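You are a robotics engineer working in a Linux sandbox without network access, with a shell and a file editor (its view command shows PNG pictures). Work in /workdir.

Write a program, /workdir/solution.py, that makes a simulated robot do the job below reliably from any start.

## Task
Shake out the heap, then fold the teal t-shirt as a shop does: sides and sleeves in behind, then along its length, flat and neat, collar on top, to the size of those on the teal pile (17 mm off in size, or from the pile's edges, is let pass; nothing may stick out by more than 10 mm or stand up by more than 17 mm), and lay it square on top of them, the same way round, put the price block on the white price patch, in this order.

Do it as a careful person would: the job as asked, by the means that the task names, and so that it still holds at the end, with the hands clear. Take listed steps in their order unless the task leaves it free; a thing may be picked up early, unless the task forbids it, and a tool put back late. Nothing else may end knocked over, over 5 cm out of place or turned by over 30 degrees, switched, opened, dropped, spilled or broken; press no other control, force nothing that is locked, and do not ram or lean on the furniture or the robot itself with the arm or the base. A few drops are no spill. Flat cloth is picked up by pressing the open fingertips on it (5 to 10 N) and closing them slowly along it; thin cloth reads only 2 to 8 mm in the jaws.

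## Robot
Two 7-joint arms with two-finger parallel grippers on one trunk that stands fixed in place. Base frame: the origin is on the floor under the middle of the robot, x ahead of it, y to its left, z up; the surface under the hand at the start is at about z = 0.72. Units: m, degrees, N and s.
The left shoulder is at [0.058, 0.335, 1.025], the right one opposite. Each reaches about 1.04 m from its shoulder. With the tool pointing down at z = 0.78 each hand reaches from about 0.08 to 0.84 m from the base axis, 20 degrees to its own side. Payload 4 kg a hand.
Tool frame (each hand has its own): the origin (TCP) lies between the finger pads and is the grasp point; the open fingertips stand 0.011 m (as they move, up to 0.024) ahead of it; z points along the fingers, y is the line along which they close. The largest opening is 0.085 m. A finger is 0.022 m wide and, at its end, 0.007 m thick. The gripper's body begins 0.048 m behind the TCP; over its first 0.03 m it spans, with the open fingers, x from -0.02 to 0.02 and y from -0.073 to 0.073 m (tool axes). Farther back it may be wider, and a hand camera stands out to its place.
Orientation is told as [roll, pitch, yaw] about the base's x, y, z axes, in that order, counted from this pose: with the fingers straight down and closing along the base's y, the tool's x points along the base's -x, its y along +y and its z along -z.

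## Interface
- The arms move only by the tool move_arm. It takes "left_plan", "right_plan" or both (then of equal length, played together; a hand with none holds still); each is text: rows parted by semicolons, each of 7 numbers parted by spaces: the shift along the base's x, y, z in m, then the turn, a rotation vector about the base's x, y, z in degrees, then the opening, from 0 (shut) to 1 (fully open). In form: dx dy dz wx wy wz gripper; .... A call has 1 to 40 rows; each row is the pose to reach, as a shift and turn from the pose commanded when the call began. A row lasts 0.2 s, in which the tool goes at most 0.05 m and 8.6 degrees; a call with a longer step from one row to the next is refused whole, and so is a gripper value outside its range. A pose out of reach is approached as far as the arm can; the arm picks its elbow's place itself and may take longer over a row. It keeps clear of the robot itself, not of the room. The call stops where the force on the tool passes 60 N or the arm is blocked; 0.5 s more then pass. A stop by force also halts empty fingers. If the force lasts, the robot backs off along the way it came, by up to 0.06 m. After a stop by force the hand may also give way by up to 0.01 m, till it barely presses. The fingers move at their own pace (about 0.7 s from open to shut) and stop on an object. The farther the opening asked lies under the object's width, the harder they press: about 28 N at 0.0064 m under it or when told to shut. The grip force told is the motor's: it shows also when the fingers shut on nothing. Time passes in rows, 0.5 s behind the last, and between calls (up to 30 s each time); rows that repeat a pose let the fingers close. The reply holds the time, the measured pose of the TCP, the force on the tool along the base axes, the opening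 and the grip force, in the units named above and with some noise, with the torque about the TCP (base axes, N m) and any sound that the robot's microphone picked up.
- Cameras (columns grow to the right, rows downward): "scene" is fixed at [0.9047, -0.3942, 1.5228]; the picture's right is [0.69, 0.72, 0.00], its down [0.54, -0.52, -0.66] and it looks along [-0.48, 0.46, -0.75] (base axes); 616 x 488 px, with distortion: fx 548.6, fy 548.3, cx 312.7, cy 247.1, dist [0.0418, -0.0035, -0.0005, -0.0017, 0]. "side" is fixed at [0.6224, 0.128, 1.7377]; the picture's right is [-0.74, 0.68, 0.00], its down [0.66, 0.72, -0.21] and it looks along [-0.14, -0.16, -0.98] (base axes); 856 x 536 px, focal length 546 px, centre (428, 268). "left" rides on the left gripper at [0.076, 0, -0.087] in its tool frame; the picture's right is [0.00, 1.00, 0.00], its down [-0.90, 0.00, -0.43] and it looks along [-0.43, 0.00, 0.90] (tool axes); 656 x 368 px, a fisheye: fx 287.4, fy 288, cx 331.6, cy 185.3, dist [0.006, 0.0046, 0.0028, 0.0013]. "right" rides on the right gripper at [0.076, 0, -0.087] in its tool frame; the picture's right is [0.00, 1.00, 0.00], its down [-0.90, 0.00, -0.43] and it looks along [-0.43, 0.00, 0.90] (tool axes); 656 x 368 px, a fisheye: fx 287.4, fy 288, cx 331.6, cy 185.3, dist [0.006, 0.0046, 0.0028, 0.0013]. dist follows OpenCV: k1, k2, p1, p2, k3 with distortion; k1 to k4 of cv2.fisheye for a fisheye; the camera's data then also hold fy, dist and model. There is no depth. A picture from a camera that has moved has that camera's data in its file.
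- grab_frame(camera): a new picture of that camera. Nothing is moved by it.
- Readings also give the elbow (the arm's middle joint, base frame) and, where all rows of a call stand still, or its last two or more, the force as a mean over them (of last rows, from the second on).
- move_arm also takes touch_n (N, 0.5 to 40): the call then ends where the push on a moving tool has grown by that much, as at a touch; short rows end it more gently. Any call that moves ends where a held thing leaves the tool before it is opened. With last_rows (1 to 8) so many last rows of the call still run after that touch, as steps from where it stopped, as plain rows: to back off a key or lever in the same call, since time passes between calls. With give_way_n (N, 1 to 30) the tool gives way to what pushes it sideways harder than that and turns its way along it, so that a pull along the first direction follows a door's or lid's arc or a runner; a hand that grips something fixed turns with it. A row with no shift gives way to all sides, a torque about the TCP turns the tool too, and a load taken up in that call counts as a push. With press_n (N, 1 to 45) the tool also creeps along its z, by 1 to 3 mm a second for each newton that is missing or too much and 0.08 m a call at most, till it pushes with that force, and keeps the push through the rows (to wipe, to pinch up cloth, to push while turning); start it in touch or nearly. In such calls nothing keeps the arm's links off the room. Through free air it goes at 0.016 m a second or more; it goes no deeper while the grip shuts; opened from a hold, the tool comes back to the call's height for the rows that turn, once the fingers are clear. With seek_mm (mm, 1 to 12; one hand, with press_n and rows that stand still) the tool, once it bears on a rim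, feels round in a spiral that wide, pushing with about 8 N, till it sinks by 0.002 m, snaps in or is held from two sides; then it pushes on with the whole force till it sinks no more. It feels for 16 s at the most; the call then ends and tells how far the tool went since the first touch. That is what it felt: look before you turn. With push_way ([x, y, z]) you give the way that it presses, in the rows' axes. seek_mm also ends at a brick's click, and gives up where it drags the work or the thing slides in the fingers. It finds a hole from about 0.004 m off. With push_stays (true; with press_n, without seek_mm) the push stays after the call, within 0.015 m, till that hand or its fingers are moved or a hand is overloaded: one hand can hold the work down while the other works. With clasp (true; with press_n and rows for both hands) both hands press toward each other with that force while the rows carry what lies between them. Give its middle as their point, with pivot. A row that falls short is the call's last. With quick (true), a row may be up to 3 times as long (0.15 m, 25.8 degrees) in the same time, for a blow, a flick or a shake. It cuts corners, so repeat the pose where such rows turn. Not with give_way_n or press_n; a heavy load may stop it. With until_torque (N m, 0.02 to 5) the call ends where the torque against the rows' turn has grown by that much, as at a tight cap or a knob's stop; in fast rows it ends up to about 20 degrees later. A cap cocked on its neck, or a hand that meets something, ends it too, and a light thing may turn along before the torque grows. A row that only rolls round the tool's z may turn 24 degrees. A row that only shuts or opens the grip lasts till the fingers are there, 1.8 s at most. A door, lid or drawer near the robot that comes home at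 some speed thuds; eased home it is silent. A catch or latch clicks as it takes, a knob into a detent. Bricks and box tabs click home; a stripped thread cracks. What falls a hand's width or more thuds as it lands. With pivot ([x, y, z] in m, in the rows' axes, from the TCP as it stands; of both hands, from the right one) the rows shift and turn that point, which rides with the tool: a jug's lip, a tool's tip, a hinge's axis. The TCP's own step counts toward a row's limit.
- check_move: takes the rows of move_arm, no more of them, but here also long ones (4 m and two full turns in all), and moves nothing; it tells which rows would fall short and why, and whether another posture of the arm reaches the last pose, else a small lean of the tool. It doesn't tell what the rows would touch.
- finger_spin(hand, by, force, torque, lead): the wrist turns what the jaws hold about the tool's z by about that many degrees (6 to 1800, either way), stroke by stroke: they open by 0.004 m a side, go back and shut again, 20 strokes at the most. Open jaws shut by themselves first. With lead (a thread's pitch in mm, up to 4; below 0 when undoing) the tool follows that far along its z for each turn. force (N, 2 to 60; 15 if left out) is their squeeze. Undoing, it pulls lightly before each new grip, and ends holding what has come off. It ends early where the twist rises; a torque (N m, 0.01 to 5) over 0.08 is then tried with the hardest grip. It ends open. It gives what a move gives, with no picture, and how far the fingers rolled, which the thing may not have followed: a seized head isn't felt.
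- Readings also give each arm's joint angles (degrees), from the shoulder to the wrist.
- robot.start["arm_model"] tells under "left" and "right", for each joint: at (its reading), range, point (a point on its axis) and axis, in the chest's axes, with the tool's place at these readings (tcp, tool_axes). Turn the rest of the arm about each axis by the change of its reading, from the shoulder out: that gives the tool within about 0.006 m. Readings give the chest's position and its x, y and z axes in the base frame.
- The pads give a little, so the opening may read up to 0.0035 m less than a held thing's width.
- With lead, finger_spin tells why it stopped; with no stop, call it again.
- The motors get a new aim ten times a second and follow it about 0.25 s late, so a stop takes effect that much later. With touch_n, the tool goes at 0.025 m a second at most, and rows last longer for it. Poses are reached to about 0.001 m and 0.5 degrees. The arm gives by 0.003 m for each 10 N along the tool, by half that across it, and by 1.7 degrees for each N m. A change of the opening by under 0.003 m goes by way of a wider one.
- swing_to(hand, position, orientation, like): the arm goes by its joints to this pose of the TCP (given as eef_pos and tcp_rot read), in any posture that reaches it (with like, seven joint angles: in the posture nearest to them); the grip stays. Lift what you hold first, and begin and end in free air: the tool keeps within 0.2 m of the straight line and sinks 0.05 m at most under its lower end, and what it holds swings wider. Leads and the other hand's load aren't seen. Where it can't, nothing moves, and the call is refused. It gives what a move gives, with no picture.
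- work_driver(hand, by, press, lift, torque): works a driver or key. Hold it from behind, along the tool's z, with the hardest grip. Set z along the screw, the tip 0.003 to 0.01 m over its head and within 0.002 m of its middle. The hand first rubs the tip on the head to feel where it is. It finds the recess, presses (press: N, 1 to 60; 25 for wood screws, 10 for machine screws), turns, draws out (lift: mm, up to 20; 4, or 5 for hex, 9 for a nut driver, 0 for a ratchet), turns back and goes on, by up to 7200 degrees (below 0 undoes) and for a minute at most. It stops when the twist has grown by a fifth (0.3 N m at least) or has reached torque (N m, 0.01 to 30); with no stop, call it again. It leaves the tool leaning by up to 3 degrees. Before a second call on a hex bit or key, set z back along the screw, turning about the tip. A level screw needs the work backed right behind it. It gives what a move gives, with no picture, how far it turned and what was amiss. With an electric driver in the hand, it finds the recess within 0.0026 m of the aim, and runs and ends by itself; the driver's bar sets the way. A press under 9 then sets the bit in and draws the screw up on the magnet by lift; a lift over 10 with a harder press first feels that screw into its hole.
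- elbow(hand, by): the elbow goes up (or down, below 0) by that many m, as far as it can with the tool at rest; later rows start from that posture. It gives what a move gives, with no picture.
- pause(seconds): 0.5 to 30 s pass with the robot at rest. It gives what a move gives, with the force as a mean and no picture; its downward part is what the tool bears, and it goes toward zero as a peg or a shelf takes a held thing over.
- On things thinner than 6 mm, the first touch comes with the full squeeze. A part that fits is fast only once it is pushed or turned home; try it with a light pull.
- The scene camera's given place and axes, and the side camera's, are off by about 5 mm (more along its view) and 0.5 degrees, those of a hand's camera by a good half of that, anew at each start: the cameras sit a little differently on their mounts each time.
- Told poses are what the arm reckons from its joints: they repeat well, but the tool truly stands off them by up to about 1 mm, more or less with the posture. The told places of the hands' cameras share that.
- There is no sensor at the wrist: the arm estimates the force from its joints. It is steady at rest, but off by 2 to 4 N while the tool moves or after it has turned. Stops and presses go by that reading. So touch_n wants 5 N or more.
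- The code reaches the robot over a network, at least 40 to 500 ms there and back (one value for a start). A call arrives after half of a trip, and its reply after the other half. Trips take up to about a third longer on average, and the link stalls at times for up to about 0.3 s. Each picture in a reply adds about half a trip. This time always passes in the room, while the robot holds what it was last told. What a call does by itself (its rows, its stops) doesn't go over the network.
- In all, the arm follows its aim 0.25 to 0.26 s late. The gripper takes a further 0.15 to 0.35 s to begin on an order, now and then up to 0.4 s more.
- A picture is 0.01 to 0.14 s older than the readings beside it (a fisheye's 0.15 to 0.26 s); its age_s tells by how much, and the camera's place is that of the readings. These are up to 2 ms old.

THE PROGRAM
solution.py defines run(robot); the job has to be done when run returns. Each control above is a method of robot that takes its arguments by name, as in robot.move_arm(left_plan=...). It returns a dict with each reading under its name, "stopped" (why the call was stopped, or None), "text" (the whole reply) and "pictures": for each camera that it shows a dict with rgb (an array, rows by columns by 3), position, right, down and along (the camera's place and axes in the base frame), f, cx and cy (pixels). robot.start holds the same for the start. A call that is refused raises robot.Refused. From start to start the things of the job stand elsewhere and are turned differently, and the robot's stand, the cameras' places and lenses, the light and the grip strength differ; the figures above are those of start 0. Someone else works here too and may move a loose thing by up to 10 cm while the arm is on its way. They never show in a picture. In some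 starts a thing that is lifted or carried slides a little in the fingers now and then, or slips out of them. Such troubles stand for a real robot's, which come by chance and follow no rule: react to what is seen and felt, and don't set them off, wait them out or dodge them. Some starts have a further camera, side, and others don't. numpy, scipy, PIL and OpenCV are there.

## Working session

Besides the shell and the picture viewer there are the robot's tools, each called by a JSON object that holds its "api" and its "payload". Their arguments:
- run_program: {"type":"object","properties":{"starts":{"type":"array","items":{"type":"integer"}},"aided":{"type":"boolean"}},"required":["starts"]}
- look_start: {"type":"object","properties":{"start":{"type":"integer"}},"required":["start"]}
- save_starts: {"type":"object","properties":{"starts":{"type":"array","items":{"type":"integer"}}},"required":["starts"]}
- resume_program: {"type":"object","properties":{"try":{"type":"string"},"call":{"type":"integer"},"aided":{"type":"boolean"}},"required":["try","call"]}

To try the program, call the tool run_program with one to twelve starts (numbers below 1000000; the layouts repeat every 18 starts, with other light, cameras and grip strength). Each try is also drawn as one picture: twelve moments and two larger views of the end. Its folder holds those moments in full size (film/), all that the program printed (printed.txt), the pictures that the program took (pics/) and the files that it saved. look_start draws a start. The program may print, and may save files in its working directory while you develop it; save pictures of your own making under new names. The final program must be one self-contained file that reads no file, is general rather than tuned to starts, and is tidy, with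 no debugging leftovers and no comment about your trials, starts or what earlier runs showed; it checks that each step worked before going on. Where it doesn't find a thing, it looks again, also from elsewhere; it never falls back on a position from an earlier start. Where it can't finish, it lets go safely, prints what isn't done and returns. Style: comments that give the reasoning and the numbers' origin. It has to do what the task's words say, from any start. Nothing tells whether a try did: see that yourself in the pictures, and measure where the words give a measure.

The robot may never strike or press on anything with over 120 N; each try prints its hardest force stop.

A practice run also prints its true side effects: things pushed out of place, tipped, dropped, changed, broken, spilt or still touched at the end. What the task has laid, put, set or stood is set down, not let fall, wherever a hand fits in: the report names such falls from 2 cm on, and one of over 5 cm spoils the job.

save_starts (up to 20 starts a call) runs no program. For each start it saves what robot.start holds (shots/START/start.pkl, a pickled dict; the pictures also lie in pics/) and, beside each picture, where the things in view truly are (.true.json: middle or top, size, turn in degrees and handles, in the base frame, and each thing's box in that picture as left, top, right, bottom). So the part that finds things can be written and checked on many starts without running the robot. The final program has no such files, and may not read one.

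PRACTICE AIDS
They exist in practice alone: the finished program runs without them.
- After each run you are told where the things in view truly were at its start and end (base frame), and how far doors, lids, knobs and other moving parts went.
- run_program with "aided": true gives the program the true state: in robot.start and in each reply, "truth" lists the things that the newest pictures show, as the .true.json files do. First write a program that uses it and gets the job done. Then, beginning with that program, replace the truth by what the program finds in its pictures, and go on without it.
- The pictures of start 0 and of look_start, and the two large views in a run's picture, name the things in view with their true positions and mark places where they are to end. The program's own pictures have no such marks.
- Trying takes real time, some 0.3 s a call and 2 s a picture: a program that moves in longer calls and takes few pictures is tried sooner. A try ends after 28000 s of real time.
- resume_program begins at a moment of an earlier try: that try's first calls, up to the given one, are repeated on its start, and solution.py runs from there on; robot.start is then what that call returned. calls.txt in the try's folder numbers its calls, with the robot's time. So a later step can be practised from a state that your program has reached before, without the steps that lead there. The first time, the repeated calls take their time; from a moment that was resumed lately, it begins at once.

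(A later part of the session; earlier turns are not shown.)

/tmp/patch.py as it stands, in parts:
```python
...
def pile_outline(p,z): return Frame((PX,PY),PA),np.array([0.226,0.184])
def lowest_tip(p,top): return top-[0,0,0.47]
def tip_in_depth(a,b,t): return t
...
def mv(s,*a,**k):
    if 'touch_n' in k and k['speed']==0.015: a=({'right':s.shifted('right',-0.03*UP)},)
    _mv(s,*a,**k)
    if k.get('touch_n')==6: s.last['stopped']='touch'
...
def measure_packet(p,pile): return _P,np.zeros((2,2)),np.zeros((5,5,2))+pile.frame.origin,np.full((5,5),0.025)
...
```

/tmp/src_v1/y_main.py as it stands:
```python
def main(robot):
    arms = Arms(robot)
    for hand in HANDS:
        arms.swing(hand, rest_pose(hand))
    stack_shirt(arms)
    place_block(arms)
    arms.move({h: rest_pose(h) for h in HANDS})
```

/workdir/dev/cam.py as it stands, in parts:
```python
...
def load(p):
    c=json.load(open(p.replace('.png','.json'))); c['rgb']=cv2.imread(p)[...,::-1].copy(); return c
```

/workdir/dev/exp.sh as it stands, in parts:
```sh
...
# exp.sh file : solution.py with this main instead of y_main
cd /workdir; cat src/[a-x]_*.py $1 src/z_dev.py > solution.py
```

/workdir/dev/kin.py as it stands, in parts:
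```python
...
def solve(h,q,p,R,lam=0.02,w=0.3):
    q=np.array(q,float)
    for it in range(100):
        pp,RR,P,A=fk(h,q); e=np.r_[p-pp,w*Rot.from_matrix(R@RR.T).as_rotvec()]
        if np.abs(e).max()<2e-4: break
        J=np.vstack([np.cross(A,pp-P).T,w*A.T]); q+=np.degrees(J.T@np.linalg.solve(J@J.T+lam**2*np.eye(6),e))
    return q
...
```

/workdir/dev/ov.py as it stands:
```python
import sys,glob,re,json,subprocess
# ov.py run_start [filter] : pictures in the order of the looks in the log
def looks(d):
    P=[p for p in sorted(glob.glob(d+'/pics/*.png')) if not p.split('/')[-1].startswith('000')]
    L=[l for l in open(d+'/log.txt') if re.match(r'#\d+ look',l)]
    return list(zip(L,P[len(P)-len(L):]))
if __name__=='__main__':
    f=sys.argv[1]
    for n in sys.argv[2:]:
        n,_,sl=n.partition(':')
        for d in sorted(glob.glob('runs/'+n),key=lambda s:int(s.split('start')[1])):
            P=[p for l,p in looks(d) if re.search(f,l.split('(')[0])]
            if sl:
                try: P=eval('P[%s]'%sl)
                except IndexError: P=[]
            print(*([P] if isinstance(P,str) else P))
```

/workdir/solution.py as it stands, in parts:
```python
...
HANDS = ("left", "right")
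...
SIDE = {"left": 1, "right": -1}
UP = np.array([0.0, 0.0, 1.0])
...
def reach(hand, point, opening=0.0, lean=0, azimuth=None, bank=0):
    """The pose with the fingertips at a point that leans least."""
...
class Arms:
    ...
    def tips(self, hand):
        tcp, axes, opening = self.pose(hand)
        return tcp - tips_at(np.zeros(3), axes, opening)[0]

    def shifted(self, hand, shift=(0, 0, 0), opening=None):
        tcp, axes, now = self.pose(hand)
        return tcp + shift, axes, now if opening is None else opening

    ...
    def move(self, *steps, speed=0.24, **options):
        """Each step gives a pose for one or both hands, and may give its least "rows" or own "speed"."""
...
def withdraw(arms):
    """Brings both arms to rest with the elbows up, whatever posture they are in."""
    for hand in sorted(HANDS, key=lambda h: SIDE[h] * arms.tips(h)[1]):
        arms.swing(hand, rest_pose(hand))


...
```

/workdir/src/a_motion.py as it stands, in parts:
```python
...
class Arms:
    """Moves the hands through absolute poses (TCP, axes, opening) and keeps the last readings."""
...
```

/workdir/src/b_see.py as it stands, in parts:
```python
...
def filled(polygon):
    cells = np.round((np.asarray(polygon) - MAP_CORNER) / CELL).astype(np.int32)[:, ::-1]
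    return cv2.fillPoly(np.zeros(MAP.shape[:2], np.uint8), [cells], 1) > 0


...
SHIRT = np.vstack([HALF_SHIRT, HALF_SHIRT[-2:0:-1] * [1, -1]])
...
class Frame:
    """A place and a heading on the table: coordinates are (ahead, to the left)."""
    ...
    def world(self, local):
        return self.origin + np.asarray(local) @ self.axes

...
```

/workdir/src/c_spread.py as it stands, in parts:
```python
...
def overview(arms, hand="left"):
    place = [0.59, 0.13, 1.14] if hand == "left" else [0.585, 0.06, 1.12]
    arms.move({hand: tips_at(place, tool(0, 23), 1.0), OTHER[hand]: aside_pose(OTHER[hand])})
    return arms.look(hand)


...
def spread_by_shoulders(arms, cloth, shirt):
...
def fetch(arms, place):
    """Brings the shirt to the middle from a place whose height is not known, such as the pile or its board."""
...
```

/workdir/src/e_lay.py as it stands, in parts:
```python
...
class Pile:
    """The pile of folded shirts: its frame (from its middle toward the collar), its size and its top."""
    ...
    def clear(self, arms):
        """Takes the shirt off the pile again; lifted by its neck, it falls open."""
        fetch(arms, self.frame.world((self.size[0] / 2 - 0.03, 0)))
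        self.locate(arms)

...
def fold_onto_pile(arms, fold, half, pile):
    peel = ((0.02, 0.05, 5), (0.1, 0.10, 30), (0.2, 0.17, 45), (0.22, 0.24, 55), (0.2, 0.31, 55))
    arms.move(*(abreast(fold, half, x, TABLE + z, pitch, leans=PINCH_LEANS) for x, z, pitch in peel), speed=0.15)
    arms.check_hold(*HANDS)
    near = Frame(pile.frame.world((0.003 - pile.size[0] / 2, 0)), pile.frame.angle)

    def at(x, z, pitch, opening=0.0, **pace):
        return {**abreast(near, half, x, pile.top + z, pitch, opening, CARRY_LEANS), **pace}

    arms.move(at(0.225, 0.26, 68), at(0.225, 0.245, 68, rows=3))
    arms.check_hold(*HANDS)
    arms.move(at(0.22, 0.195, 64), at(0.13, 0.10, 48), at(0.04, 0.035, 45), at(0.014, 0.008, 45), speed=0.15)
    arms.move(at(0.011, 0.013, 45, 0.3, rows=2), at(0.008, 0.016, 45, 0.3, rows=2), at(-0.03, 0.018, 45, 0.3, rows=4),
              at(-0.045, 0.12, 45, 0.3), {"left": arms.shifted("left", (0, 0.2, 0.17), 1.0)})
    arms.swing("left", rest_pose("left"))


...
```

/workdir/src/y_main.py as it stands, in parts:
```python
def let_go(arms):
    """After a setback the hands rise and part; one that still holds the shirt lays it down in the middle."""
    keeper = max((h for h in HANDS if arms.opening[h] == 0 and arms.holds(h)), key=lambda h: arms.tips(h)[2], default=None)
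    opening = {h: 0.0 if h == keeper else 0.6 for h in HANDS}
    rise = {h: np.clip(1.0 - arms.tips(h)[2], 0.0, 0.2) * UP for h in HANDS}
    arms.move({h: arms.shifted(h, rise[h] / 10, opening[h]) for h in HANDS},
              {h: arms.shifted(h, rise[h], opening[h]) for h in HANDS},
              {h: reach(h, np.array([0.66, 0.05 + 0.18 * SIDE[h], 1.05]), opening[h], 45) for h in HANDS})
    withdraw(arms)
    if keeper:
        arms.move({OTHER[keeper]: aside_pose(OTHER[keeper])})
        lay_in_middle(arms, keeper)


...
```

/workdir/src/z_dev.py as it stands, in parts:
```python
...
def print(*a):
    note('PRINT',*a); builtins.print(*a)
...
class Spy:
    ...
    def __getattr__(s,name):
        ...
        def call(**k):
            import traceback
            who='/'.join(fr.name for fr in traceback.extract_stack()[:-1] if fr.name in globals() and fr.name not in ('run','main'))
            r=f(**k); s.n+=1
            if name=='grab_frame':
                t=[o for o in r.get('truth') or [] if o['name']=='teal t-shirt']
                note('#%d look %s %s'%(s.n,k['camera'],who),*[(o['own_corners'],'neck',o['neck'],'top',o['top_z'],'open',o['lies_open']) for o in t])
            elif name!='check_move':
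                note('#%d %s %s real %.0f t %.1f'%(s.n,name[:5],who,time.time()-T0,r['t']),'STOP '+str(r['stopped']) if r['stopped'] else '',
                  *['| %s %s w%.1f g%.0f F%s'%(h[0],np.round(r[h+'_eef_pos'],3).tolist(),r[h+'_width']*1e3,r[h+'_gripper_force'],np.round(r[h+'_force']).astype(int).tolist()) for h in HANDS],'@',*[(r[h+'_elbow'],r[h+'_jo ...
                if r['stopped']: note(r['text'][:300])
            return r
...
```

```bash
cd /workdir && python3 - <<'EOF'
p='dev/kin.py'; s=open(p).read()
s=s.replace("""        J=np.vstack([np.cross(A,pp-P).T,w*A.T]); q+=np.degrees(J.T@np.linalg.solve(J@J.T+lam**2*np.eye(6),e))""","""        W=np.array([1,1,1,1,0.5,1,1]); J=np.vstack([np.cross(A,pp-P).T,w*A.T])*W; q+=W*np.degrees(J.T@np.linalg.solve(J@J.T+lam**2*np.eye(6),e))""").replace("""    q=np.array(q,float)
    for it""","""    q=np.array(q,float); q[4]*=0.97; q[2]*=0.98
    for it""")
open(p,'w').write(s)
p='src/e_lay.py'; s=open(p).read()
s=s.replace('''{"left": arms.shifted("left", (0, 0.2, 0.17), 1.0)}''','''{"left": reach("left", np.array([0.62, 0.05, 0.97]), 1.0, 50)}''')
open(p,'w').write(s)
EOF
sed -i "s/k\['speed'\]/k.get('speed')/" dev/patch.py; cat src/[a-z]_*.py > solution.py; for P in 0.751,-0.254,1 0.78,-0.224,7 0.75,-0.258,-6; do PILE=$P python3 dev/mock.py 3 /workdir/dev/patch.py | cut -c1-230; done
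```

```text
call 91 ['fold_sides:727', 'tuck:696'] rows 7 {'arms': 0.038} {'left': [7, 54, 0, 52, 1, 44, -3], 'right': [63, 52, 21, 58, 2, 47, -39]}
call 107 ['pinch_across:823', 'pinch:485'] rows 16 {'arms': 0.036} {'left': [-5, 64, -15, 61, -16, 54, -85], 'right': [22, 72, -15, 40, -3, 56, 70]}
call 108 ['stack_shirt:998', 'fold_onto_pile:833'] rows 16 {'arms': 0.022} {'left': [-13, 49, -32, 67, -11, 15, -67], 'right': [32, 58, 10, 39, 2, 27, 68]}
call 109 ['stack_shirt:998', 'fold_onto_pile:840'] rows 12 {'arms': 0.03, 'post': 0.024} {'left': [17, 64, -35, 53, -7, -4, -66], 'right': [-32, 50, -45, 89, 12, -12, 109]}
call 110 ['stack_shirt:998', 'fold_onto_pile:842'] rows 13 {'post': 0.025} {'left': [19, 67, -34, 89, -7, -26, -82], 'right': [-33, 53, -34, 120, 8, -26, 109]}
mock ok, t 224.69999999999993 calls 157 3:1.0/1.0 12:1.0/0.3 15:1.0/1.0 18:0.4/1.0 19:0.0/1.0 21:0.0/0.8 31:0.0/0.0 35:0.5/0.5 36:1.0/1.0 39:0.4/1.0 40:0.0/1.0 42:0.0/0.8 52:0.0/0.0 56:0.5/0.5 57:1.0/1.0 60:0.4/1.0 61:0.0/1.0 63:0
call 91 ['fold_sides:727', 'tuck:696'] rows 7 {'arms': 0.038} {'left': [7, 54, 0, 52, 1, 44, -3], 'right': [63, 52, 21, 58, 2, 47, -39]}
call 107 ['pinch_across:823', 'pinch:485'] rows 16 {'arms': 0.036} {'left': [-5, 64, -15, 61, -15, 54, -85], 'right': [22, 72, -15, 40, -3, 55, 70]}
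call 108 ['stack_shirt:998', 'fold_onto_pile:833'] rows 16 {'arms': 0.022} {'left': [-13, 49, -32, 67, -11, 15, -67], 'right': [32, 58, 10, 39, 2, 27, 68]}
call 109 ['stack_shirt:998', 'fold_onto_pile:840'] rows 11 {'arms': 0.03} {'left': [18, 62, -26, 55, -9, -7, -73], 'right': [-30, 57, -51, 79, 9, -4, 119]}
mock ok, t 225.09999999999988 calls 157 3:1.0/1.0 12:1.0/0.3 15:1.0/1.0 18:0.4/1.0 19:0.0/1.0 21:0.0/0.8 31:0.0/0.0 35:0.5/0.5 36:1.0/1.0 39:0.4/1.0 40:0.0/1.0 42:0.0/0.8 52:0.0/0.0 56:0.5/0.5 57:1.0/1.0 60:0.4/1.0 61:0.0/1.0 63:0
call 91 ['fold_sides:727', 'tuck:696'] rows 7 {'arms': 0.038} {'left': [7, 54, 1, 52, 1, 44, -3], 'right': [63, 52, 21, 58, 2, 47, -39]}
call 107 ['pinch_across:823', 'pinch:485'] rows 16 {'arms': 0.036} {'left': [-5, 64, -15, 61, -16, 54, -85], 'right': [22, 72, -15, 40, -3, 55, 70]}
call 108 ['stack_shirt:998', 'fold_onto_pile:833'] rows 16 {'arms': 0.022} {'left': [-13, 49, -32, 67, -11, 15, -67], 'right': [32, 58, 10, 39, 2, 27, 68]}
call 109 ['stack_shirt:998', 'fold_onto_pile:840'] rows 12 {'arms': 0.03, 'post': 0.026} {'left': [14, 70, -46, 44, -6, 6, -54], 'right': [-22, 43, -29, 93, 11, -19, 95]}
call 110 ['stack_shirt:998', 'fold_onto_pile:842'] rows 13 {'post': 0.027} {'left': [9, 72, -45, 86, -6, -18, -67], 'right': [-19, 49, -21, 124, 7, -34, 95]}
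mock ok, t 224.49999999999994 calls 157 3:1.0/1.0 12:1.0/0.3 15:1.0/1.0 18:0.4/1.0 19:0.0/1.0 21:0.0/0.8 31:0.0/0.0 35:0.5/0.5 36:1.0/1.0 39:0.4/1.0 40:0.0/1.0 42:0.0/0.8 52:0.0/0.0 56:0.5/0.5 57:1.0/1.0 60:0.4/1.0 61:0.0/1.0 63:0
```

```bash
cd /workdir && sed -i 's/top-\[0,0,0.47\]/top-[0,0,0.5]/' dev/patch.py && cat dev/patch.py > /tmp/p2.py && cat >> /tmp/p2.py <<'EOF'
import copy,traceback
_ch=Arms.check_hold; busy=[0]; seen=set()
def ch(s,*hands):
    where=traceback.extract_stack()[-3:-1]; key=tuple((f.name,f.lineno) for f in where)
    if busy[0]: return
    busy[0]=1
    for lost in hands:
        a=copy.deepcopy(s); a.opening[lost]=1e-6
        builtins.print('--',key,lost,'lost'); let_go(a)
    busy[0]=0
Arms.check_hold=ch
_fin=finish
def finish(arms,pile):
    _fin(arms,pile); busy[0]=1; builtins.print('-- clear'); pile.clear(arms)
    for pl in ((0.51,0.1),(0.51,-0.1),(0.7,0.42),(1.0,0.1),(0.6,-0.25)):
        builtins.print('-- fetch',pl); overview(arms); fetch(arms,np.array(pl))
    for ang,o in ((-60,(0.62,0.3)),(-75,(0.68,0.33)),(-40,(0.55,0.25)),(38,(0.52,0.0))):
        builtins.print('-- shoulders',ang); overview(arms); sh=Frame(o,ang)
        class C: mask=filled(sh.world(SHIRT))
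        spread_by_shoulders(arms,C,sh)
EOF
python3 dev/mock.py 3 /tmp/p2.py | cut -c1-230
cat > /tmp/t2.py <<'EOF'
import sys,glob,re; sys.path.insert(0,'/workdir/dev')
from cam import load
from ov import looks
import time
exec(''.join(open(f).read() for f in sorted(glob.glob('/workdir/src/[a-f]_*.py'))))
for a in sys.argv[1:]:
  for d in sorted(glob.glob('runs/'+a+'*')):
    log=open(d+'/log.txt').read()
    if 'fold_onto_pile' not in log: continue
    m=re.findall(r'pile \[ *([-\d.]+) +([-\d.]+) *\] ([-\d.]+)',log)[-1]; pile=Pile.__new__(Pile); pile.frame=Frame((float(m[0]),float(m[1])),float(m[2])); pile.top=0.769; pile.size=np.array([0.227,0.184])
    P=[(l,p) for l,p in looks(d) if 'stereo_pair' in l]
    for i in range(0,len(P),2):
        t=time.time(); pk,ov,pl,h=measure_packet([load(P[i][1]),load(P[i+1][1])],pile)
        print(d,i,re.findall(r"'top', ([\d.]+)",P[i][0]),round(pk.print_share,2),(ov*1000).round().tolist(),(np.percentile(h,[0,5,50,95,99,100])*1000).round(),round(time.time()-t,1))
EOF
python3 /tmp/t2.py 029 031 032 033
```

```text
-- (('pinch_tip', 493), ('pinch', 487)) left lost
-- (('locate_lowest_tip', 515), ('seen_from', 511)) left lost
-- (('locate_lowest_tip', 516), ('seen_from', 511)) left lost
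-- (('locate_lowest_tip', 517), ('seen_from', 511)) left lost
-- (('spread_by_tips', 601), ('take_lowest_tip', 535)) right lost
-- (('spread_by_tips', 601), ('take_lowest_tip', 535)) left lost
-- (('lay_diagonal', 558), ('shake', 548)) left lost
-- (('lay_diagonal', 558), ('shake', 548)) right lost
-- (('spread_by_tips', 603), ('lay_diagonal', 561)) left lost
-- (('spread_by_tips', 603), ('lay_diagonal', 561)) right lost
-- (('pinch_tip', 493), ('pinch', 487)) left lost
call 41 ['ch:37', 'let_go:983'] rows 13 {'left jump': -21.026} {'left': [8, 14, -2, 103, 0, 18, 1], 'right': [20, 17, 3, 99, -5, 19, 5]}
-- (('locate_lowest_tip', 515), ('seen_from', 511)) left lost
-- (('locate_lowest_tip', 516), ('seen_from', 511)) left lost
-- (('locate_lowest_tip', 517), ('seen_from', 511)) left lost
-- (('spread_by_tips', 601), ('take_lowest_tip', 535)) right lost
-- (('spread_by_tips', 601), ('take_lowest_tip', 535)) left lost
-- (('lay_diagonal', 558), ('shake', 548)) left lost
-- (('lay_diagonal', 558), ('shake', 548)) right lost
-- (('spread_by_tips', 603), ('lay_diagonal', 561)) left lost
-- (('spread_by_tips', 603), ('lay_diagonal', 561)) right lost
-- (('spread_by_shoulders', 583), ('pinch', 487)) left lost
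-- (('spread_by_shoulders', 583), ('pinch', 487)) right lost
-- (('spread_by_shoulders', 591), ('shake', 548)) left lost
-- (('spread_by_shoulders', 591), ('shake', 548)) right lost
-- (('shake_out', 667), ('spread_by_shoulders', 594)) left lost
-- (('shake_out', 667), ('spread_by_shoulders', 594)) right lost
-- (('tuck', 689), ('pinch', 487)) left lost
call 70 ['ch:37', 'let_go:983'] rows 13 {'arms': 0.016} {'left': [9, 14, 0, 103, -2, 18, 2], 'right': [16, 17, -3, 99, 1, 20, 0]}
-- (('tuck', 689), ('pinch', 487)) right lost
call 70 ['ch:37', 'let_go:983'] rows 13 {'arms': 0.016} {'left': [9, 14, 0, 103, -2, 18, 2], 'right': [16, 17, -3, 99, 1, 19, 0]}
-- (('fold_sides', 719), ('tuck', 698)) left lost
call 72 ['ch:37', 'let_go:983'] rows 13 {'arms': 0.018} {'left': [8, 14, -1, 103, -1, 18, 2], 'right': [17, 17, -1, 99, 0, 20, 1]}
-- (('fold_sides', 719), ('tuck', 698)) right lost
call 72 ['ch:37', 'let_go:983'] rows 13 {'arms': 0.018} {'left': [8, 14, -1, 103, -1, 18, 2], 'right': [17, 17, -2, 99, 0, 19, 1]}
-- (('tuck', 689), ('pinch', 487)) left lost
call 78 ['ch:37', 'let_go:983'] rows 12 {'arms': 0.039, 'left jump': -22.511} {'left': [7, 14, -2, 103, 0, 18, 1], 'right': [17, 17, -1, 99, -1, 20, 1]}
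-- (('tuck', 689), ('pinch', 487)) right lost
call 78 ['ch:37', 'let_go:983'] rows 12 {'arms': 0.039, 'left jump': -22.594} {'left': [7, 14, -2, 103, 0, 18, 1], 'right': [17, 17, -1, 98, 0, 19, 1]}
call 78 ['fold_sides:727', 'tuck:696'] rows 7 {'arms': 0.038} {'left': [7, 54, 1, 52, 1, 44, -3], 'right': [63, 52, 20, 58, 3, 47, -39]}
-- (('fold_sides', 727), ('tuck', 698)) left lost
call 80 ['ch:37', 'let_go:983'] rows 12 {'arms': 0.039, 'left jump': -22.146} {'left': [7, 14, -2, 103, 0, 18, 1], 'right': [17, 17, -1, 99, -1, 20, 1]}
-- (('fold_sides', 727), ('tuck', 698)) right lost
call 80 ['ch:37', 'let_go:983'] rows 12 {'arms': 0.039, 'left jump': -22.228} {'left': [7, 14, -2, 103, 0, 18, 1], 'right': [17, 17, -1, 99, -1, 19, 1]}
call 94 ['pinch_across:823', 'pinch:485'] rows 16 {'arms': 0.036} {'left': [-5, 64, -15, 61, -16, 54, -85], 'right': [22, 72, -15, 40, -2, 55, 70]}
-- (('pinch_across', 823), ('pinch', 487)) left lost
call 95 ['ch:37', 'let_go:983'] rows 20 {'arms': 0.039} {'left': [2, 14, -8, 103, 6, 18, -5], 'right': [20, 17, 3, 99, -5, 20, 5]}
-- (('pinch_across', 823), ('pinch', 487)) right lost
call 95 ['ch:37', 'let_go:983'] rows 20 {'arms': 0.039} {'left': [2, 14, -8, 103, 6, 19, -4], 'right': [20, 17, 3, 99, -5, 19, 5]}
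call 95 ['stack_shirt:998', 'fold_onto_pile:833'] rows 16 {'arms': 0.022} {'left': [-13, 49, -32, 67, -11, 15, -67], 'right': [32, 58, 10, 39, 2, 27, 68]}
-- (('stack_shirt', 998), ('fold_onto_pile', 834)) left lost
call 96 ['ch:37', 'let_go:983'] rows 15 {'arms': 0.025} {'left': [0, 15, -11, 102, 8, 18, -7], 'right': [24, 17, 8, 99, -9, 20, 9]}
-- (('stack_shirt', 998), ('fold_onto_pile', 834)) right lost
call 96 ['ch:37', 'let_go:983'] rows 15 {'arms': 0.025} {'left': [0, 14, -12, 103, 8, 19, -7], 'right': [24, 17, 7, 99, -9, 20, 9]}
call 96 ['stack_shirt:998', 'fold_onto_pile:840'] rows 12 {'arms': 0.03, 'post': 0.024} {'left': [17, 64, -35, 53, -7, -4, -66], 'right': [-32, 50, -45, 89, 12, -12, 109]}
-- (('stack_shirt', 998), ('fold_onto_pile', 841)) left lost
call 97 ['ch:37', 'let_go:983'] rows 14 {'post': 0.024} {'left': [0, 15, -12, 102, 9, 18, -7], 'right': [27, 17, 12, 99, -14, 20, 13]}
-- (('stack_shirt', 998), ('fold_onto_pile', 841)) right lost
call 97 ['ch:37', 'let_go:983'] rows 14 {'post': 0.024} {'left': [-1, 14, -12, 103, 9, 19, -7], 'right': [27, 17, 12, 99, -14, 20, 13]}
call 97 ['stack_shirt:998', 'fold_onto_pile:842'] rows 13 {'post': 0.025} {'left': [19, 67, -35, 89, -7, -26, -82], 'right': [-33, 53, -34, 120, 8, -26, 109]}
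-- clear
-- fetch (0.51, 0.1)
-- fetch (0.51, -0.1)
-- fetch (0.7, 0.42)
call 150 ['finish:44', 'fetch:619'] rows 11 {'wall': 0.018} {'left': [-10, 46, 0, 84, -7, 31, 15], 'right': [15, 16, 4, 84, -2, 55, 2]}
call 151 ['finish:44', 'fetch:621'] rows 21 {'wall': 0.018} {'left': [-11, 54, -2, 86, -4, 21, 14]}
call 152 ['finish:44', 'fetch:622'] rows 3 {'wall': 0.02} {'left': [-11, 51, -2, 85, -4, 24, 13]}
call 153 ['fetch:625', 'lay_in_middle:609'] rows 17 {'wall': 0.024} {'left': [18, 27, -2, 39, 1, 74, 0]}
-- fetch (1.0, 0.1)
-- fetch (0.6, -0.25)
-- shoulders -60
-- shoulders -75
-- shoulders -40
-- shoulders 38
mock ok, t 410.69999999999976 calls 236 3:1.0/1.0 12:1.0/0.3 15:1.0/1.0 18:0.4/1.0 19:0.0/1.0 21:0.0/0.8 31:0.0/0.0 35:0.5/0.5 36:1.0/1.0 39:0.4/1.0 40:0.0/1.0 42:0.0/0.8 52:0.0/0.0 56:0.5/0.5 57:1.0/1.0 60:0.0/0.0 64:0.6/0.6 65:1
runs/029_start13 0 ['0.831'] 0.76 [[-16.0, -10.0], [-6.0, -10.0]] [-10.  -7.  -4.   3.  50.  61.] 0.9
runs/029_start13 2 ['0.747'] 0.76 [[-16.0, -10.0], [-6.0, -10.0]] [-10.  -9.  -5.   2.  66.  68.] 0.8
runs/029_start13 4 ['0.813'] 0.98 [[11.0, 7.0], [-5.0, 27.0]] [12. 20. 30. 44. 66. 68.] 0.7
runs/029_start13 6 ['0.806'] 0.98 [[13.0, 9.0], [-5.0, 28.0]] [-2. 19. 27. 38. 65. 69.] 0.7
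runs/029_start4 0 ['0.831'] 0.82 [[-14.0, -8.0], [-5.0, -10.0]] [-10.  -5.   0.   5.   6.   7.] 0.8
runs/029_start4 2 ['0.746'] 0.82 [[-14.0, -8.0], [-5.0, -10.0]] [-9. -6. -1.  4.  5.  5.] 0.8
runs/029_start4 4 ['0.82'] 1.01 [[5.0, 2.0], [-5.0, 11.0]] [15. 24. 30. 42. 48. 59.] 0.9
runs/029_start4 6 ['0.806'] 1.02 [[7.0, 5.0], [-5.0, 10.0]] [18. 22. 27. 33. 35. 56.] 1.1
runs/029_start5 0 ['0.837'] 0.76 [[-17.0, -11.0], [-6.0, -12.0]] [-10. -10.  -6.  -2.  55.  67.] 1.4
runs/029_start5 2 ['0.751'] 0.76 [[-17.0, -11.0], [-6.0, -12.0]] [-10. -10.  -8.  -4.  -3.  62.] 1.4
runs/029_start5 4 ['0.806'] 1.0 [[5.0, -2.0], [-6.0, 11.0]] [15. 19. 25. 32. 33. 46.] 1.3
runs/029_start5 6 ['0.8'] 0.98 [[4.0, -1.0], [-6.0, 10.0]] [15. 18. 22. 27. 29. 29.] 1.2
runs/031_start0 0 ['0.751'] 0.75 [[-14.0, -8.0], [-5.0, -11.0]] [-10.  -7.  -3.  47.  68.  69.] 1.5
runs/031_start0 2 ['0.808'] 1.01 [[5.0, 3.0], [-5.0, 20.0]] [18. 20. 26. 37. 65. 67.] 1.3
runs/032_start0 0 ['0.811'] 1.03 [[17.0, 10.0], [-5.0, 9.0]] [12. 22. 28. 39. 41. 60.] 1.3
runs/033_start0 0 ['0.807'] 1.03 [[2.0, 25.0], [-5.0, 30.0]] [11. 18. 25. 34. 40. 63.] 1.4
```

```bash
cd /workdir && python3 - <<'EOF'
p='src/y_main.py'; s=open(p).read()
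a=s.index('    rise = '); b=s.index('    withdraw(arms)\n    if keeper')
s=s[:a]+'''    apart = {h: np.array([0.68, 0.05 + 0.18 * SIDE[h], 1.05]) for h in HANDS}
    rise = {h: np.clip(apart[h] - arms.tips(h), (0, -0.12, 0), (0, 0.12, 0.15)) for h in HANDS}
    arms.move({h: arms.shifted(h, 0.01 * UP, opening[h]) for h in HANDS},
              {h: arms.shifted(h, rise[h], opening[h]) for h in HANDS},
              {h: reach(h, apart[h], opening[h], 40) for h in HANDS})
'''+s[b:]
open(p,'w').write(s)
p='src/z_dev.py'; s=open(p).read()
s=s.replace("'open',o['lies_open'])","'open',o['lies_open'],'centre',o['centre'],'corners',o['corners'])")
open(p,'w').write(s)
EOF
cat src/[a-z]_*.py > solution.py; python3 dev/mock.py 3 /tmp/p2.py | grep -v "^--" | cut -c1-130
```

```text
call 23 ['ch:37', 'let_go:984'] rows 12 {'right joint4': 4.888} {'left': [6, 18, -4, 93, 2, 29, -1], 'right': [1, 23, -24, 88, 20,
call 78 ['fold_sides:727', 'tuck:696'] rows 7 {'arms': 0.038} {'left': [7, 54, 1, 52, 1, 44, -3], 'right': [63, 52, 20, 58, 3, 47,
call 94 ['pinch_across:823', 'pinch:485'] rows 16 {'arms': 0.036} {'left': [-5, 64, -15, 61, -16, 54, -85], 'right': [22, 72, -15,
call 95 ['ch:37', 'let_go:984'] rows 20 {'arms': 0.039} {'left': [3, 19, -8, 93, 6, 29, -4], 'right': [20, 21, 4, 89, -5, 30, 4]}
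call 95 ['ch:37', 'let_go:984'] rows 20 {'arms': 0.039} {'left': [3, 18, -8, 93, 5, 29, -4], 'right': [20, 21, 4, 89, -5, 30, 4]}
call 95 ['stack_shirt:999', 'fold_onto_pile:833'] rows 16 {'arms': 0.022} {'left': [-13, 49, -32, 67, -11, 15, -67], 'right': [32,
call 96 ['ch:37', 'let_go:984'] rows 17 {'arms': 0.025, 'wall': 0.021} {'left': [-1, 19, -13, 93, 9, 29, -7], 'right': [24, 21, 10
call 96 ['ch:37', 'let_go:984'] rows 17 {'arms': 0.025, 'wall': 0.021} {'left': [-1, 19, -13, 93, 9, 29, -7], 'right': [24, 21, 10
call 96 ['stack_shirt:999', 'fold_onto_pile:840'] rows 12 {'arms': 0.03, 'post': 0.024} {'left': [17, 64, -35, 53, -7, -4, -66], '
call 97 ['ch:37', 'let_go:984'] rows 16 {'post': 0.024} {'left': [-3, 19, -16, 93, 12, 29, -9], 'right': [30, 21, 18, 89, -16, 31,
call 97 ['ch:37', 'let_go:984'] rows 16 {'post': 0.024} {'left': [-3, 19, -16, 93, 12, 29, -9], 'right': [30, 21, 18, 89, -16, 31,
call 97 ['stack_shirt:999', 'fold_onto_pile:842'] rows 13 {'post': 0.025} {'left': [19, 67, -35, 89, -7, -26, -82], 'right': [-33,
call 150 ['finish:44', 'fetch:619'] rows 11 {'wall': 0.018} {'left': [-10, 46, 0, 84, -7, 31, 15], 'right': [15, 16, 4, 84, -2, 55
call 151 ['finish:44', 'fetch:621'] rows 21 {'wall': 0.018} {'left': [-11, 54, -2, 86, -4, 21, 14]}
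call 152 ['finish:44', 'fetch:622'] rows 3 {'wall': 0.02} {'left': [-11, 51, -2, 85, -4, 24, 13]}
call 153 ['fetch:625', 'lay_in_middle:609'] rows 17 {'wall': 0.024} {'left': [18, 27, -2, 39, 1, 74, 0]}
mock ok, t 410.69999999999976 calls 236 3:1.0/1.0 12:1.0/0.3 15:1.0/1.0 18:0.4/1.0 19:0.0/1.0 21:0.0/0.8 31:0.0/0.0 35:0.5/0.5 36:
```

{"api": "run_program", "payload": {"starts": [0,3,1,2,7,16,6,8,9,17,13,14], "aided": true}}

```text
start 0: the program ran to its end; ended at 387 s after 188 calls; force stops 0; side effects: none; picture: runs/035_start0/film.png
truly, at the start (base frame, m): teal t-shirt middle [0.745, 0.146, 0.752], its own corners (two of the hem, then the upper outer ends) [[0.666, 0.141, 0.721], [0.738, 0.151, 0.721], [0.794, 0.048, 0.721], [0.69, 0.223, 0.721]], the middle of its top edge [0.829, 0.124, 0.725], 20% lying open; price block middle [0.563, 0.337, 0.735], turned -105.0 degrees; white price patch top [0.568, -0.25, 0.729], turned -90.0 degrees; market board middle [0.703, -0.251, 0.724], turned -90.0 degrees; folded teal t-shirt middle [0.751, -0.254, 0.76], turned -89.0 degrees; folded teal t-shirt middle [0.749, -0.251, 0.739], turned -92.0 degrees
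truly, at the end (base frame, m): teal t-shirt middle [0.737, -0.253, 0.785], its own corners (two of the hem, then the upper outer ends) [[0.812, -0.186, 0.775], [0.81, -0.3, 0.774], [0.781, -0.209, 0.794], [0.789, -0.282, 0.776]], the middle of its top edge [0.845, -0.215, 0.772], 28% lying open; price block middle [0.569, -0.25, 0.744], turned -90.0 degrees; white price patch top [0.568, -0.25, 0.729], turned -90.0 degrees; folded teal t-shirt middle [0.751, -0.254, 0.76], turned -89.0 degrees; folded teal t-shirt middle [0.749, -0.251, 0.739], turned -92.0 degrees; market board middle [0.703, -0.251, 0.724], turned -90.0 degrees
ERR Setback('the price block is not to be seen')

start 3: the program ran to its end; ended at 593 s after 238 calls; force stops 0; side effects: none; picture: runs/035_start3/film.png
truly, at the start (base frame, m): teal t-shirt middle [0.745, 0.146, 0.752], its own corners (two of the hem, then the upper outer ends) [[0.666, 0.142, 0.721], [0.738, 0.151, 0.721], [0.794, 0.048, 0.721], [0.69, 0.223, 0.721]], the middle of its top edge [0.829, 0.124, 0.725], 20% lying open; price block middle [0.546, 0.348, 0.735], turned -123.0 degrees; white price patch top [0.595, -0.251, 0.729], turned -90.0 degrees
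truly, at the end (base frame, m): teal t-shirt middle [0.673, 0.105, 0.733], its own corners (two of the hem, then the upper outer ends) [[0.737, 0.353, 0.734], [0.858, 0.18, 0.722], [0.626, -0.059, 0.729], [0.731, 0.005, 0.727]], the middle of its top edge [0.51, -0.016, 0.727], 46% lying open; price block middle [0.546, 0.348, 0.735], turned -123.0 degrees; white price patch top [0.595, -0.251, 0.729], turned -90.0 degrees; bottle of white paint middle [0.837, -0.48, 1.179], turned -99.0 degrees; folded teal t-shirt middle [0.778, -0.253, 0.76], turned -89.0 degrees; market board middle [0.73, -0.251, 0.724], turned -90.0 degrees; folded teal t-shirt middle [0.776, -0.25, 0.739], turned -91.0 degrees; bottle cap middle [0.837, -0.48, 1.256], turned -99.0 degrees
Folding anew: the shirt reaches 18 mm past the pile
ERR OutOfTime('the time for trying again is used up')

start 1: the program ran to its end; ended at 569 s after 282 calls; force stops 0; side effects: none; picture: runs/035_start1/film.png
truly, at the start (base frame, m): teal t-shirt middle [0.742, 0.123, 0.755], its own corners (two of the hem, then the upper outer ends) [[0.735, 0.08, 0.721], [0.715, 0.13, 0.722], [0.733, 0.239, 0.721], [0.8, 0.084, 0.721]], the middle of its top edge [0.743, 0.153, 0.777], 18% lying open; price block middle [0.568, 0.35, 0.735], turned -78.0 degrees; white price patch top [0.571, -0.207, 0.729], turned -96.0 degrees; market board middle [0.706, -0.221, 0.724], turned -96.0 degrees; folded teal t-shirt middle [0.753, -0.229, 0.76], turned -95.0 degrees; folded teal t-shirt middle [0.751, -0.231, 0.739], turned -98.0 degrees
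truly, at the end (base frame, m): teal t-shirt middle [0.7, 0.115, 0.727], its own corners (two of the hem, then the upper outer ends) [[0.829, 0.034, 0.738], [0.521, -0.064, 0.726], [0.762, -0.094, 0.727], [0.751, 0.389, 0.738]], the middle of its top edge [0.835, 0.161, 0.722], 58% lying open; price block middle [0.568, 0.35, 0.735], turned -78.0 degrees; white price patch top [0.571, -0.207, 0.729], turned -96.0 degrees; folded teal t-shirt middle [0.753, -0.229, 0.76], turned -95.0 degrees; folded teal t-shirt middle [0.751, -0.231, 0.739], turned -98.0 degrees; market board middle [0.706, -0.221, 0.724], turned -96.0 degrees
Setback: the left hand holds nothing
Setback: the right hand holds nothing
Setback: no cloth hangs under the hand
Setback: no cloth hangs under the hand
ERR OutOfTime('the time for trying again is used up')

start 2: the program ran to its end; ended at 590 s after 248 calls; force stops 0; side effects: none; picture: runs/035_start2/film.png
truly, at the start (base frame, m): teal t-shirt middle [0.742, 0.123, 0.755], its own corners (two of the hem, then the upper outer ends) [[0.735, 0.08, 0.721], [0.715, 0.13, 0.722], [0.733, 0.239, 0.721], [0.8, 0.084, 0.721]], the middle of its top edge [0.743, 0.153, 0.777], 18% lying open; price block middle [0.573, 0.375, 0.735], turned -108.0 degrees; white price patch top [0.582, -0.236, 0.729], turned -85.0 degrees
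truly, at the end (base frame, m): teal t-shirt middle [0.756, -0.223, 0.782], its own corners (two of the hem, then the upper outer ends) [[0.838, -0.194, 0.784], [0.833, -0.261, 0.778], [0.823, -0.195, 0.78], [0.813, -0.242, 0.786]], the middle of its top edge [0.868, -0.2, 0.772], 31% lying open; price block middle [0.583, -0.236, 0.744], turned -85.0 degrees; white price patch top [0.582, -0.236, 0.729], turned -85.0 degrees; folded teal t-shirt middle [0.765, -0.225, 0.76], turned -84.0 degrees; market board middle [0.717, -0.225, 0.724], turned -85.0 degrees; folded teal t-shirt middle [0.765, -0.218, 0.739], turned -87.0 degrees
ERR Setback('the price block is not to be seen')

start 7: the program ran to its end; ended at 422 s after 193 calls; force stops 0; side effects: none; picture: runs/035_start7/film.png
truly, at the start (base frame, m): teal t-shirt middle [0.742, 0.123, 0.755], its own corners (two of the hem, then the upper outer ends) [[0.735, 0.08, 0.721], [0.715, 0.13, 0.722], [0.733, 0.239, 0.721], [0.8, 0.084, 0.721]], the middle of its top edge [0.743, 0.153, 0.777], 18% lying open; price block middle [0.576, 0.358, 0.735], turned -62.0 degrees; white price patch top [0.571, -0.224, 0.729], turned -95.0 degrees; market board middle [0.705, -0.237, 0.724], turned -95.0 degrees; folded teal t-shirt middle [0.752, -0.244, 0.76], turned -94.0 degrees; folded teal t-shirt middle [0.751, -0.245, 0.739], turned -97.0 degrees
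truly, at the end (base frame, m): teal t-shirt middle [0.742, -0.243, 0.782], its own corners (two of the hem, then the upper outer ends) [[0.837, -0.205, 0.776], [0.806, -0.298, 0.778], [0.803, -0.215, 0.789], [0.788, -0.285, 0.779]], the middle of its top edge [0.857, -0.24, 0.772], 29% lying open; price block middle [0.662, 0.315, 0.735], turned -66.0 degrees; white price patch top [0.571, -0.224, 0.729], turned -95.0 degrees
ERR Setback('the price block does not come to stand on its patch')

start 16: the program ran to its end; ended at 587 s after 290 calls; force stops 0; side effects: none; picture: runs/035_start16/film.png
truly, at the start (base frame, m): teal t-shirt middle [0.742, 0.123, 0.755], its own corners (two of the hem, then the upper outer ends) [[0.735, 0.08, 0.721], [0.715, 0.13, 0.722], [0.733, 0.239, 0.721], [0.8, 0.084, 0.721]], the middle of its top edge [0.743, 0.153, 0.777], 18% lying open; price block middle [0.558, 0.383, 0.735], turned -85.0 degrees; white price patch top [0.589, -0.218, 0.729], turned -93.0 degrees
truly, at the end (base frame, m): teal t-shirt middle [0.725, 0.11, 0.726], its own corners (two of the hem, then the upper outer ends) [[0.481, 0.21, 0.726], [0.549, -0.058, 0.728], [0.883, -0.051, 0.721], [0.726, 0.296, 0.722]], the middle of its top edge [0.873, 0.169, 0.723], 82% lying open; price block middle [0.558, 0.383, 0.735], turned -85.0 degrees; white price patch top [0.589, -0.218, 0.729], turned -93.0 degrees; folded teal t-shirt middle [0.771, -0.232, 0.76], turned -92.0 degrees; market board middle [0.724, -0.226, 0.724], turned -93.0 degrees; folded teal t-shirt middle [0.77, -0.231, 0.739], turned -95.0 degrees
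Setback: no cloth hangs under the hand
Setback: no cloth hangs under the hand
Setback: no cloth hangs under the hand
Setback: no cloth hangs under the hand
Setback: no cloth hangs under the hand
Setback: no cloth hangs under the hand
Setback: no cloth hangs under the hand
Setback: no cloth hangs under the hand
Setback: the right hand holds nothing
ERR OutOfTime('the time for trying again is used up')

start 6: the program ran to its end; ended at 717 s after 353 calls; force stops 0; side effects: none; picture: runs/035_start6/film.png
truly, at the start (base frame, m): teal t-shirt middle [0.742, 0.15, 0.755], its own corners (two of the hem, then the upper outer ends) [[0.749, 0.193, 0.721], [0.769, 0.143, 0.722], [0.752, 0.034, 0.721], [0.684, 0.189, 0.721]], the middle of its top edge [0.741, 0.12, 0.777], 18% lying open; price block middle [0.571, 0.395, 0.735], turned -76.0 degrees; white price patch top [0.586, -0.215, 0.729], turned -97.0 degrees
truly, at the end (base frame, m): teal t-shirt middle [0.759, -0.232, 0.782], its own corners (two of the hem, then the upper outer ends) [[0.842, -0.223, 0.784], [0.852, -0.303, 0.772], [0.801, -0.187, 0.786], [0.826, -0.261, 0.784]], the middle of its top edge [0.865, -0.251, 0.772], 28% lying open; price block middle [0.587, -0.209, 0.744], turned -97.0 degrees; white price patch top [0.586, -0.215, 0.729], turned -97.0 degrees; bottle of white paint middle [0.837, -0.48, 1.179], turned -99.0 degrees; folded teal t-shirt middle [0.767, -0.239, 0.76], turned -95.0 degrees; market board middle [0.72, -0.231, 0.724], turned -97.0 degrees; folded teal t-shirt middle [0.765, -0.241, 0.739], turned -98.0 degrees
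ERR Setback('the price block is not to be seen')

start 8: the program ran to its end; ended at 639 s after 303 calls; force stops 0; side effects: none; picture: runs/035_start8/film.png
truly, at the start (base frame, m): teal t-shirt middle [0.742, 0.15, 0.755], its own corners (two of the hem, then the upper outer ends) [[0.749, 0.193, 0.721], [0.769, 0.143, 0.722], [0.752, 0.034, 0.721], [0.684, 0.189, 0.721]], the middle of its top edge [0.741, 0.12, 0.777], 18% lying open; price block middle [0.535, 0.355, 0.735], turned -96.0 degrees; white price patch top [0.597, -0.228, 0.729], turned -94.0 degrees; market board middle [0.732, -0.237, 0.724], turned -94.0 degrees; folded teal t-shirt middle [0.78, -0.243, 0.76], turned -92.0 degrees; folded teal t-shirt middle [0.778, -0.242, 0.739], turned -95.0 degrees
truly, at the end (base frame, m): teal t-shirt middle [0.769, -0.245, 0.783], its own corners (two of the hem, then the upper outer ends) [[0.857, -0.198, 0.779], [0.841, -0.284, 0.777], [0.845, -0.229, 0.789], [0.819, -0.27, 0.78]], the middle of its top edge [0.866, -0.234, 0.772], 28% lying open; price block middle [0.597, -0.226, 0.744], turned -93.0 degrees; white price patch top [0.597, -0.228, 0.729], turned -94.0 degrees; bottle of white paint middle [0.837, -0.48, 1.179], turned -99.0 degrees; folded teal t-shirt middle [0.78, -0.243, 0.76], turned -92.0 degrees; market board middle [0.732, -0.237, 0.724], turned -94.0 degrees; bottle cap middle [0.837, -0.48, 1.256], turned -99.0 degrees; folded teal t-shirt middle [0.778, -0.242, 0.739], turned -95.0 degrees
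Setback: no cloth hangs under the hand
Setback: no cloth hangs under the hand
ERR Setback('the price block is not to be seen')

start 9: the program ran to its end; ended at 628 s after 299 calls; force stops 0; side effects: none; picture: runs/035_start9/film.png
truly, at the start (base frame, m): teal t-shirt middle [0.742, 0.15, 0.755], its own corners (two of the hem, then the upper outer ends) [[0.749, 0.194, 0.721], [0.769, 0.144, 0.722], [0.752, 0.034, 0.721], [0.684, 0.19, 0.721]], the middle of its top edge [0.741, 0.121, 0.777], 18% lying open; price block middle [0.533, 0.374, 0.735], turned -94.0 degrees; white price patch top [0.569, -0.227, 0.729], turned -91.0 degrees
truly, at the end (base frame, m): teal t-shirt middle [0.744, -0.231, 0.782], its own corners (two of the hem, then the upper outer ends) [[0.826, -0.196, 0.776], [0.827, -0.265, 0.777], [0.803, -0.175, 0.788], [0.795, -0.25, 0.776]], the middle of its top edge [0.857, -0.245, 0.772], 28% lying open; price block middle [0.57, -0.228, 0.744], turned -91.0 degrees; white price patch top [0.569, -0.227, 0.729], turned -91.0 degrees; folded teal t-shirt middle [0.752, -0.234, 0.76], turned -90.0 degrees; folded teal t-shirt middle [0.75, -0.232, 0.739], turned -93.0 degrees; market board middle [0.704, -0.23, 0.724], turned -91.0 degrees
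Setback: the sides are not folded in evenly
Setback: no cloth hangs under the hand
ERR Setback('the price block is not to be seen')

start 17: the program ran to its end; ended at 468 s after 220 calls; force stops 0; side effects: none; picture: runs/035_start17/film.png
truly, at the start (base frame, m): teal t-shirt middle [0.742, 0.15, 0.755], its own corners (two of the hem, then the upper outer ends) [[0.749, 0.193, 0.721], [0.769, 0.143, 0.722], [0.752, 0.034, 0.721], [0.684, 0.189, 0.721]], the middle of its top edge [0.741, 0.12, 0.777], 18% lying open; price block middle [0.561, 0.35, 0.735], turned -90.0 degrees; white price patch top [0.57, -0.239, 0.729], turned -91.0 degrees; market board middle [0.705, -0.241, 0.724], turned -91.0 degrees; folded teal t-shirt middle [0.753, -0.245, 0.76], turned -90.0 degrees; folded teal t-shirt middle [0.752, -0.242, 0.739], turned -92.0 degrees
truly, at the end (base frame, m): teal t-shirt middle [0.745, -0.239, 0.78], its own corners (two of the hem, then the upper outer ends) [[0.83, -0.211, 0.781], [0.848, -0.297, 0.777], [0.793, -0.194, 0.785], [0.818, -0.261, 0.776]], the middle of its top edge [0.856, -0.228, 0.772], 29% lying open; price block middle [0.571, -0.237, 0.744], turned -90.0 degrees; white price patch top [0.57, -0.239, 0.729], turned -91.0 degrees; bottle of white paint middle [0.837, -0.48, 1.179], turned -99.0 degrees; folded teal t-shirt middle [0.753, -0.245, 0.76], turned -90.0 degrees; folded teal t-shirt middle [0.752, -0.242, 0.739], turned -92.0 degrees; market board middle [0.705, -0.241, 0.724], turned -91.0 degrees
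Not done well: the shirt reaches 18 mm past the pile
ERR Setback('the price block is not to be seen')

start 13: the program ran to its end; ended at 425 s after 188 calls; force stops 0; side effects: none; picture: runs/035_start13/film.png
truly, at the start (base frame, m): teal t-shirt middle [0.739, 0.127, 0.752], its own corners (two of the hem, then the upper outer ends) [[0.818, 0.132, 0.721], [0.746, 0.123, 0.721], [0.69, 0.226, 0.721], [0.794, 0.051, 0.721]], the middle of its top edge [0.655, 0.15, 0.725], 20% lying open; price block middle [0.543, 0.35, 0.735], turned -68.0 degrees; white price patch top [0.581, -0.253, 0.729], turned -88.0 degrees; market board middle [0.716, -0.249, 0.724], turned -88.0 degrees; folded teal t-shirt middle [0.764, -0.25, 0.76], turned -87.0 degrees
truly, at the end (base frame, m): teal t-shirt middle [0.76, -0.25, 0.784], its own corners (two of the hem, then the upper outer ends) [[0.835, -0.219, 0.777], [0.837, -0.272, 0.774], [0.798, -0.201, 0.796], [0.81, -0.306, 0.781]], the middle of its top edge [0.861, -0.209, 0.772], 26% lying open; price block middle [0.582, -0.254, 0.744], turned -88.0 degrees; white price patch top [0.581, -0.253, 0.729], turned -88.0 degrees; folded teal t-shirt middle [0.764, -0.25, 0.76], turned -87.0 degrees; market board middle [0.716, -0.249, 0.724], turned -88.0 degrees; folded teal t-shirt middle [0.764, -0.246, 0.739], turned -90.0 degrees
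ERR Setback('the price block is not to be seen')

start 14: the program ran to its end; ended at 567 s after 269 calls; force stops 0; side effects: none; picture: runs/035_start14/film.png
truly, at the start (base frame, m): teal t-shirt middle [0.742, 0.123, 0.755], its own corners (two of the hem, then the upper outer ends) [[0.735, 0.08, 0.721], [0.715, 0.13, 0.722], [0.733, 0.239, 0.721], [0.8, 0.084, 0.721]], the middle of its top edge [0.743, 0.153, 0.777], 18% lying open; price block middle [0.532, 0.344, 0.735], turned -81.0 degrees; white price patch top [0.599, -0.257, 0.729], turned -89.0 degrees; market board middle [0.734, -0.256, 0.724], turned -89.0 degrees; folded teal t-shirt middle [0.781, -0.258, 0.76], turned -88.0 degrees; folded teal t-shirt middle [0.78, -0.254, 0.739], turned -91.0 degrees
truly, at the end (base frame, m): teal t-shirt middle [0.7, 0.126, 0.728], its own corners (two of the hem, then the upper outer ends) [[0.838, 0.125, 0.726], [0.729, 0.385, 0.737], [0.914, 0.085, 0.725], [0.536, -0.047, 0.731]], the middle of its top edge [0.677, -0.037, 0.722], 57% lying open; price block middle [0.532, 0.344, 0.735], turned -81.0 degrees; white price patch top [0.599, -0.257, 0.729], turned -89.0 degrees; folded teal t-shirt middle [0.781, -0.258, 0.76], turned -88.0 degrees; market board middle [0.734, -0.256, 0.724], turned -89.0 degrees; folded teal t-shirt middle [0.78, -0.254, 0.739], turned -91.0 degrees
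ERR OutOfTime('the time for trying again is used up')
```

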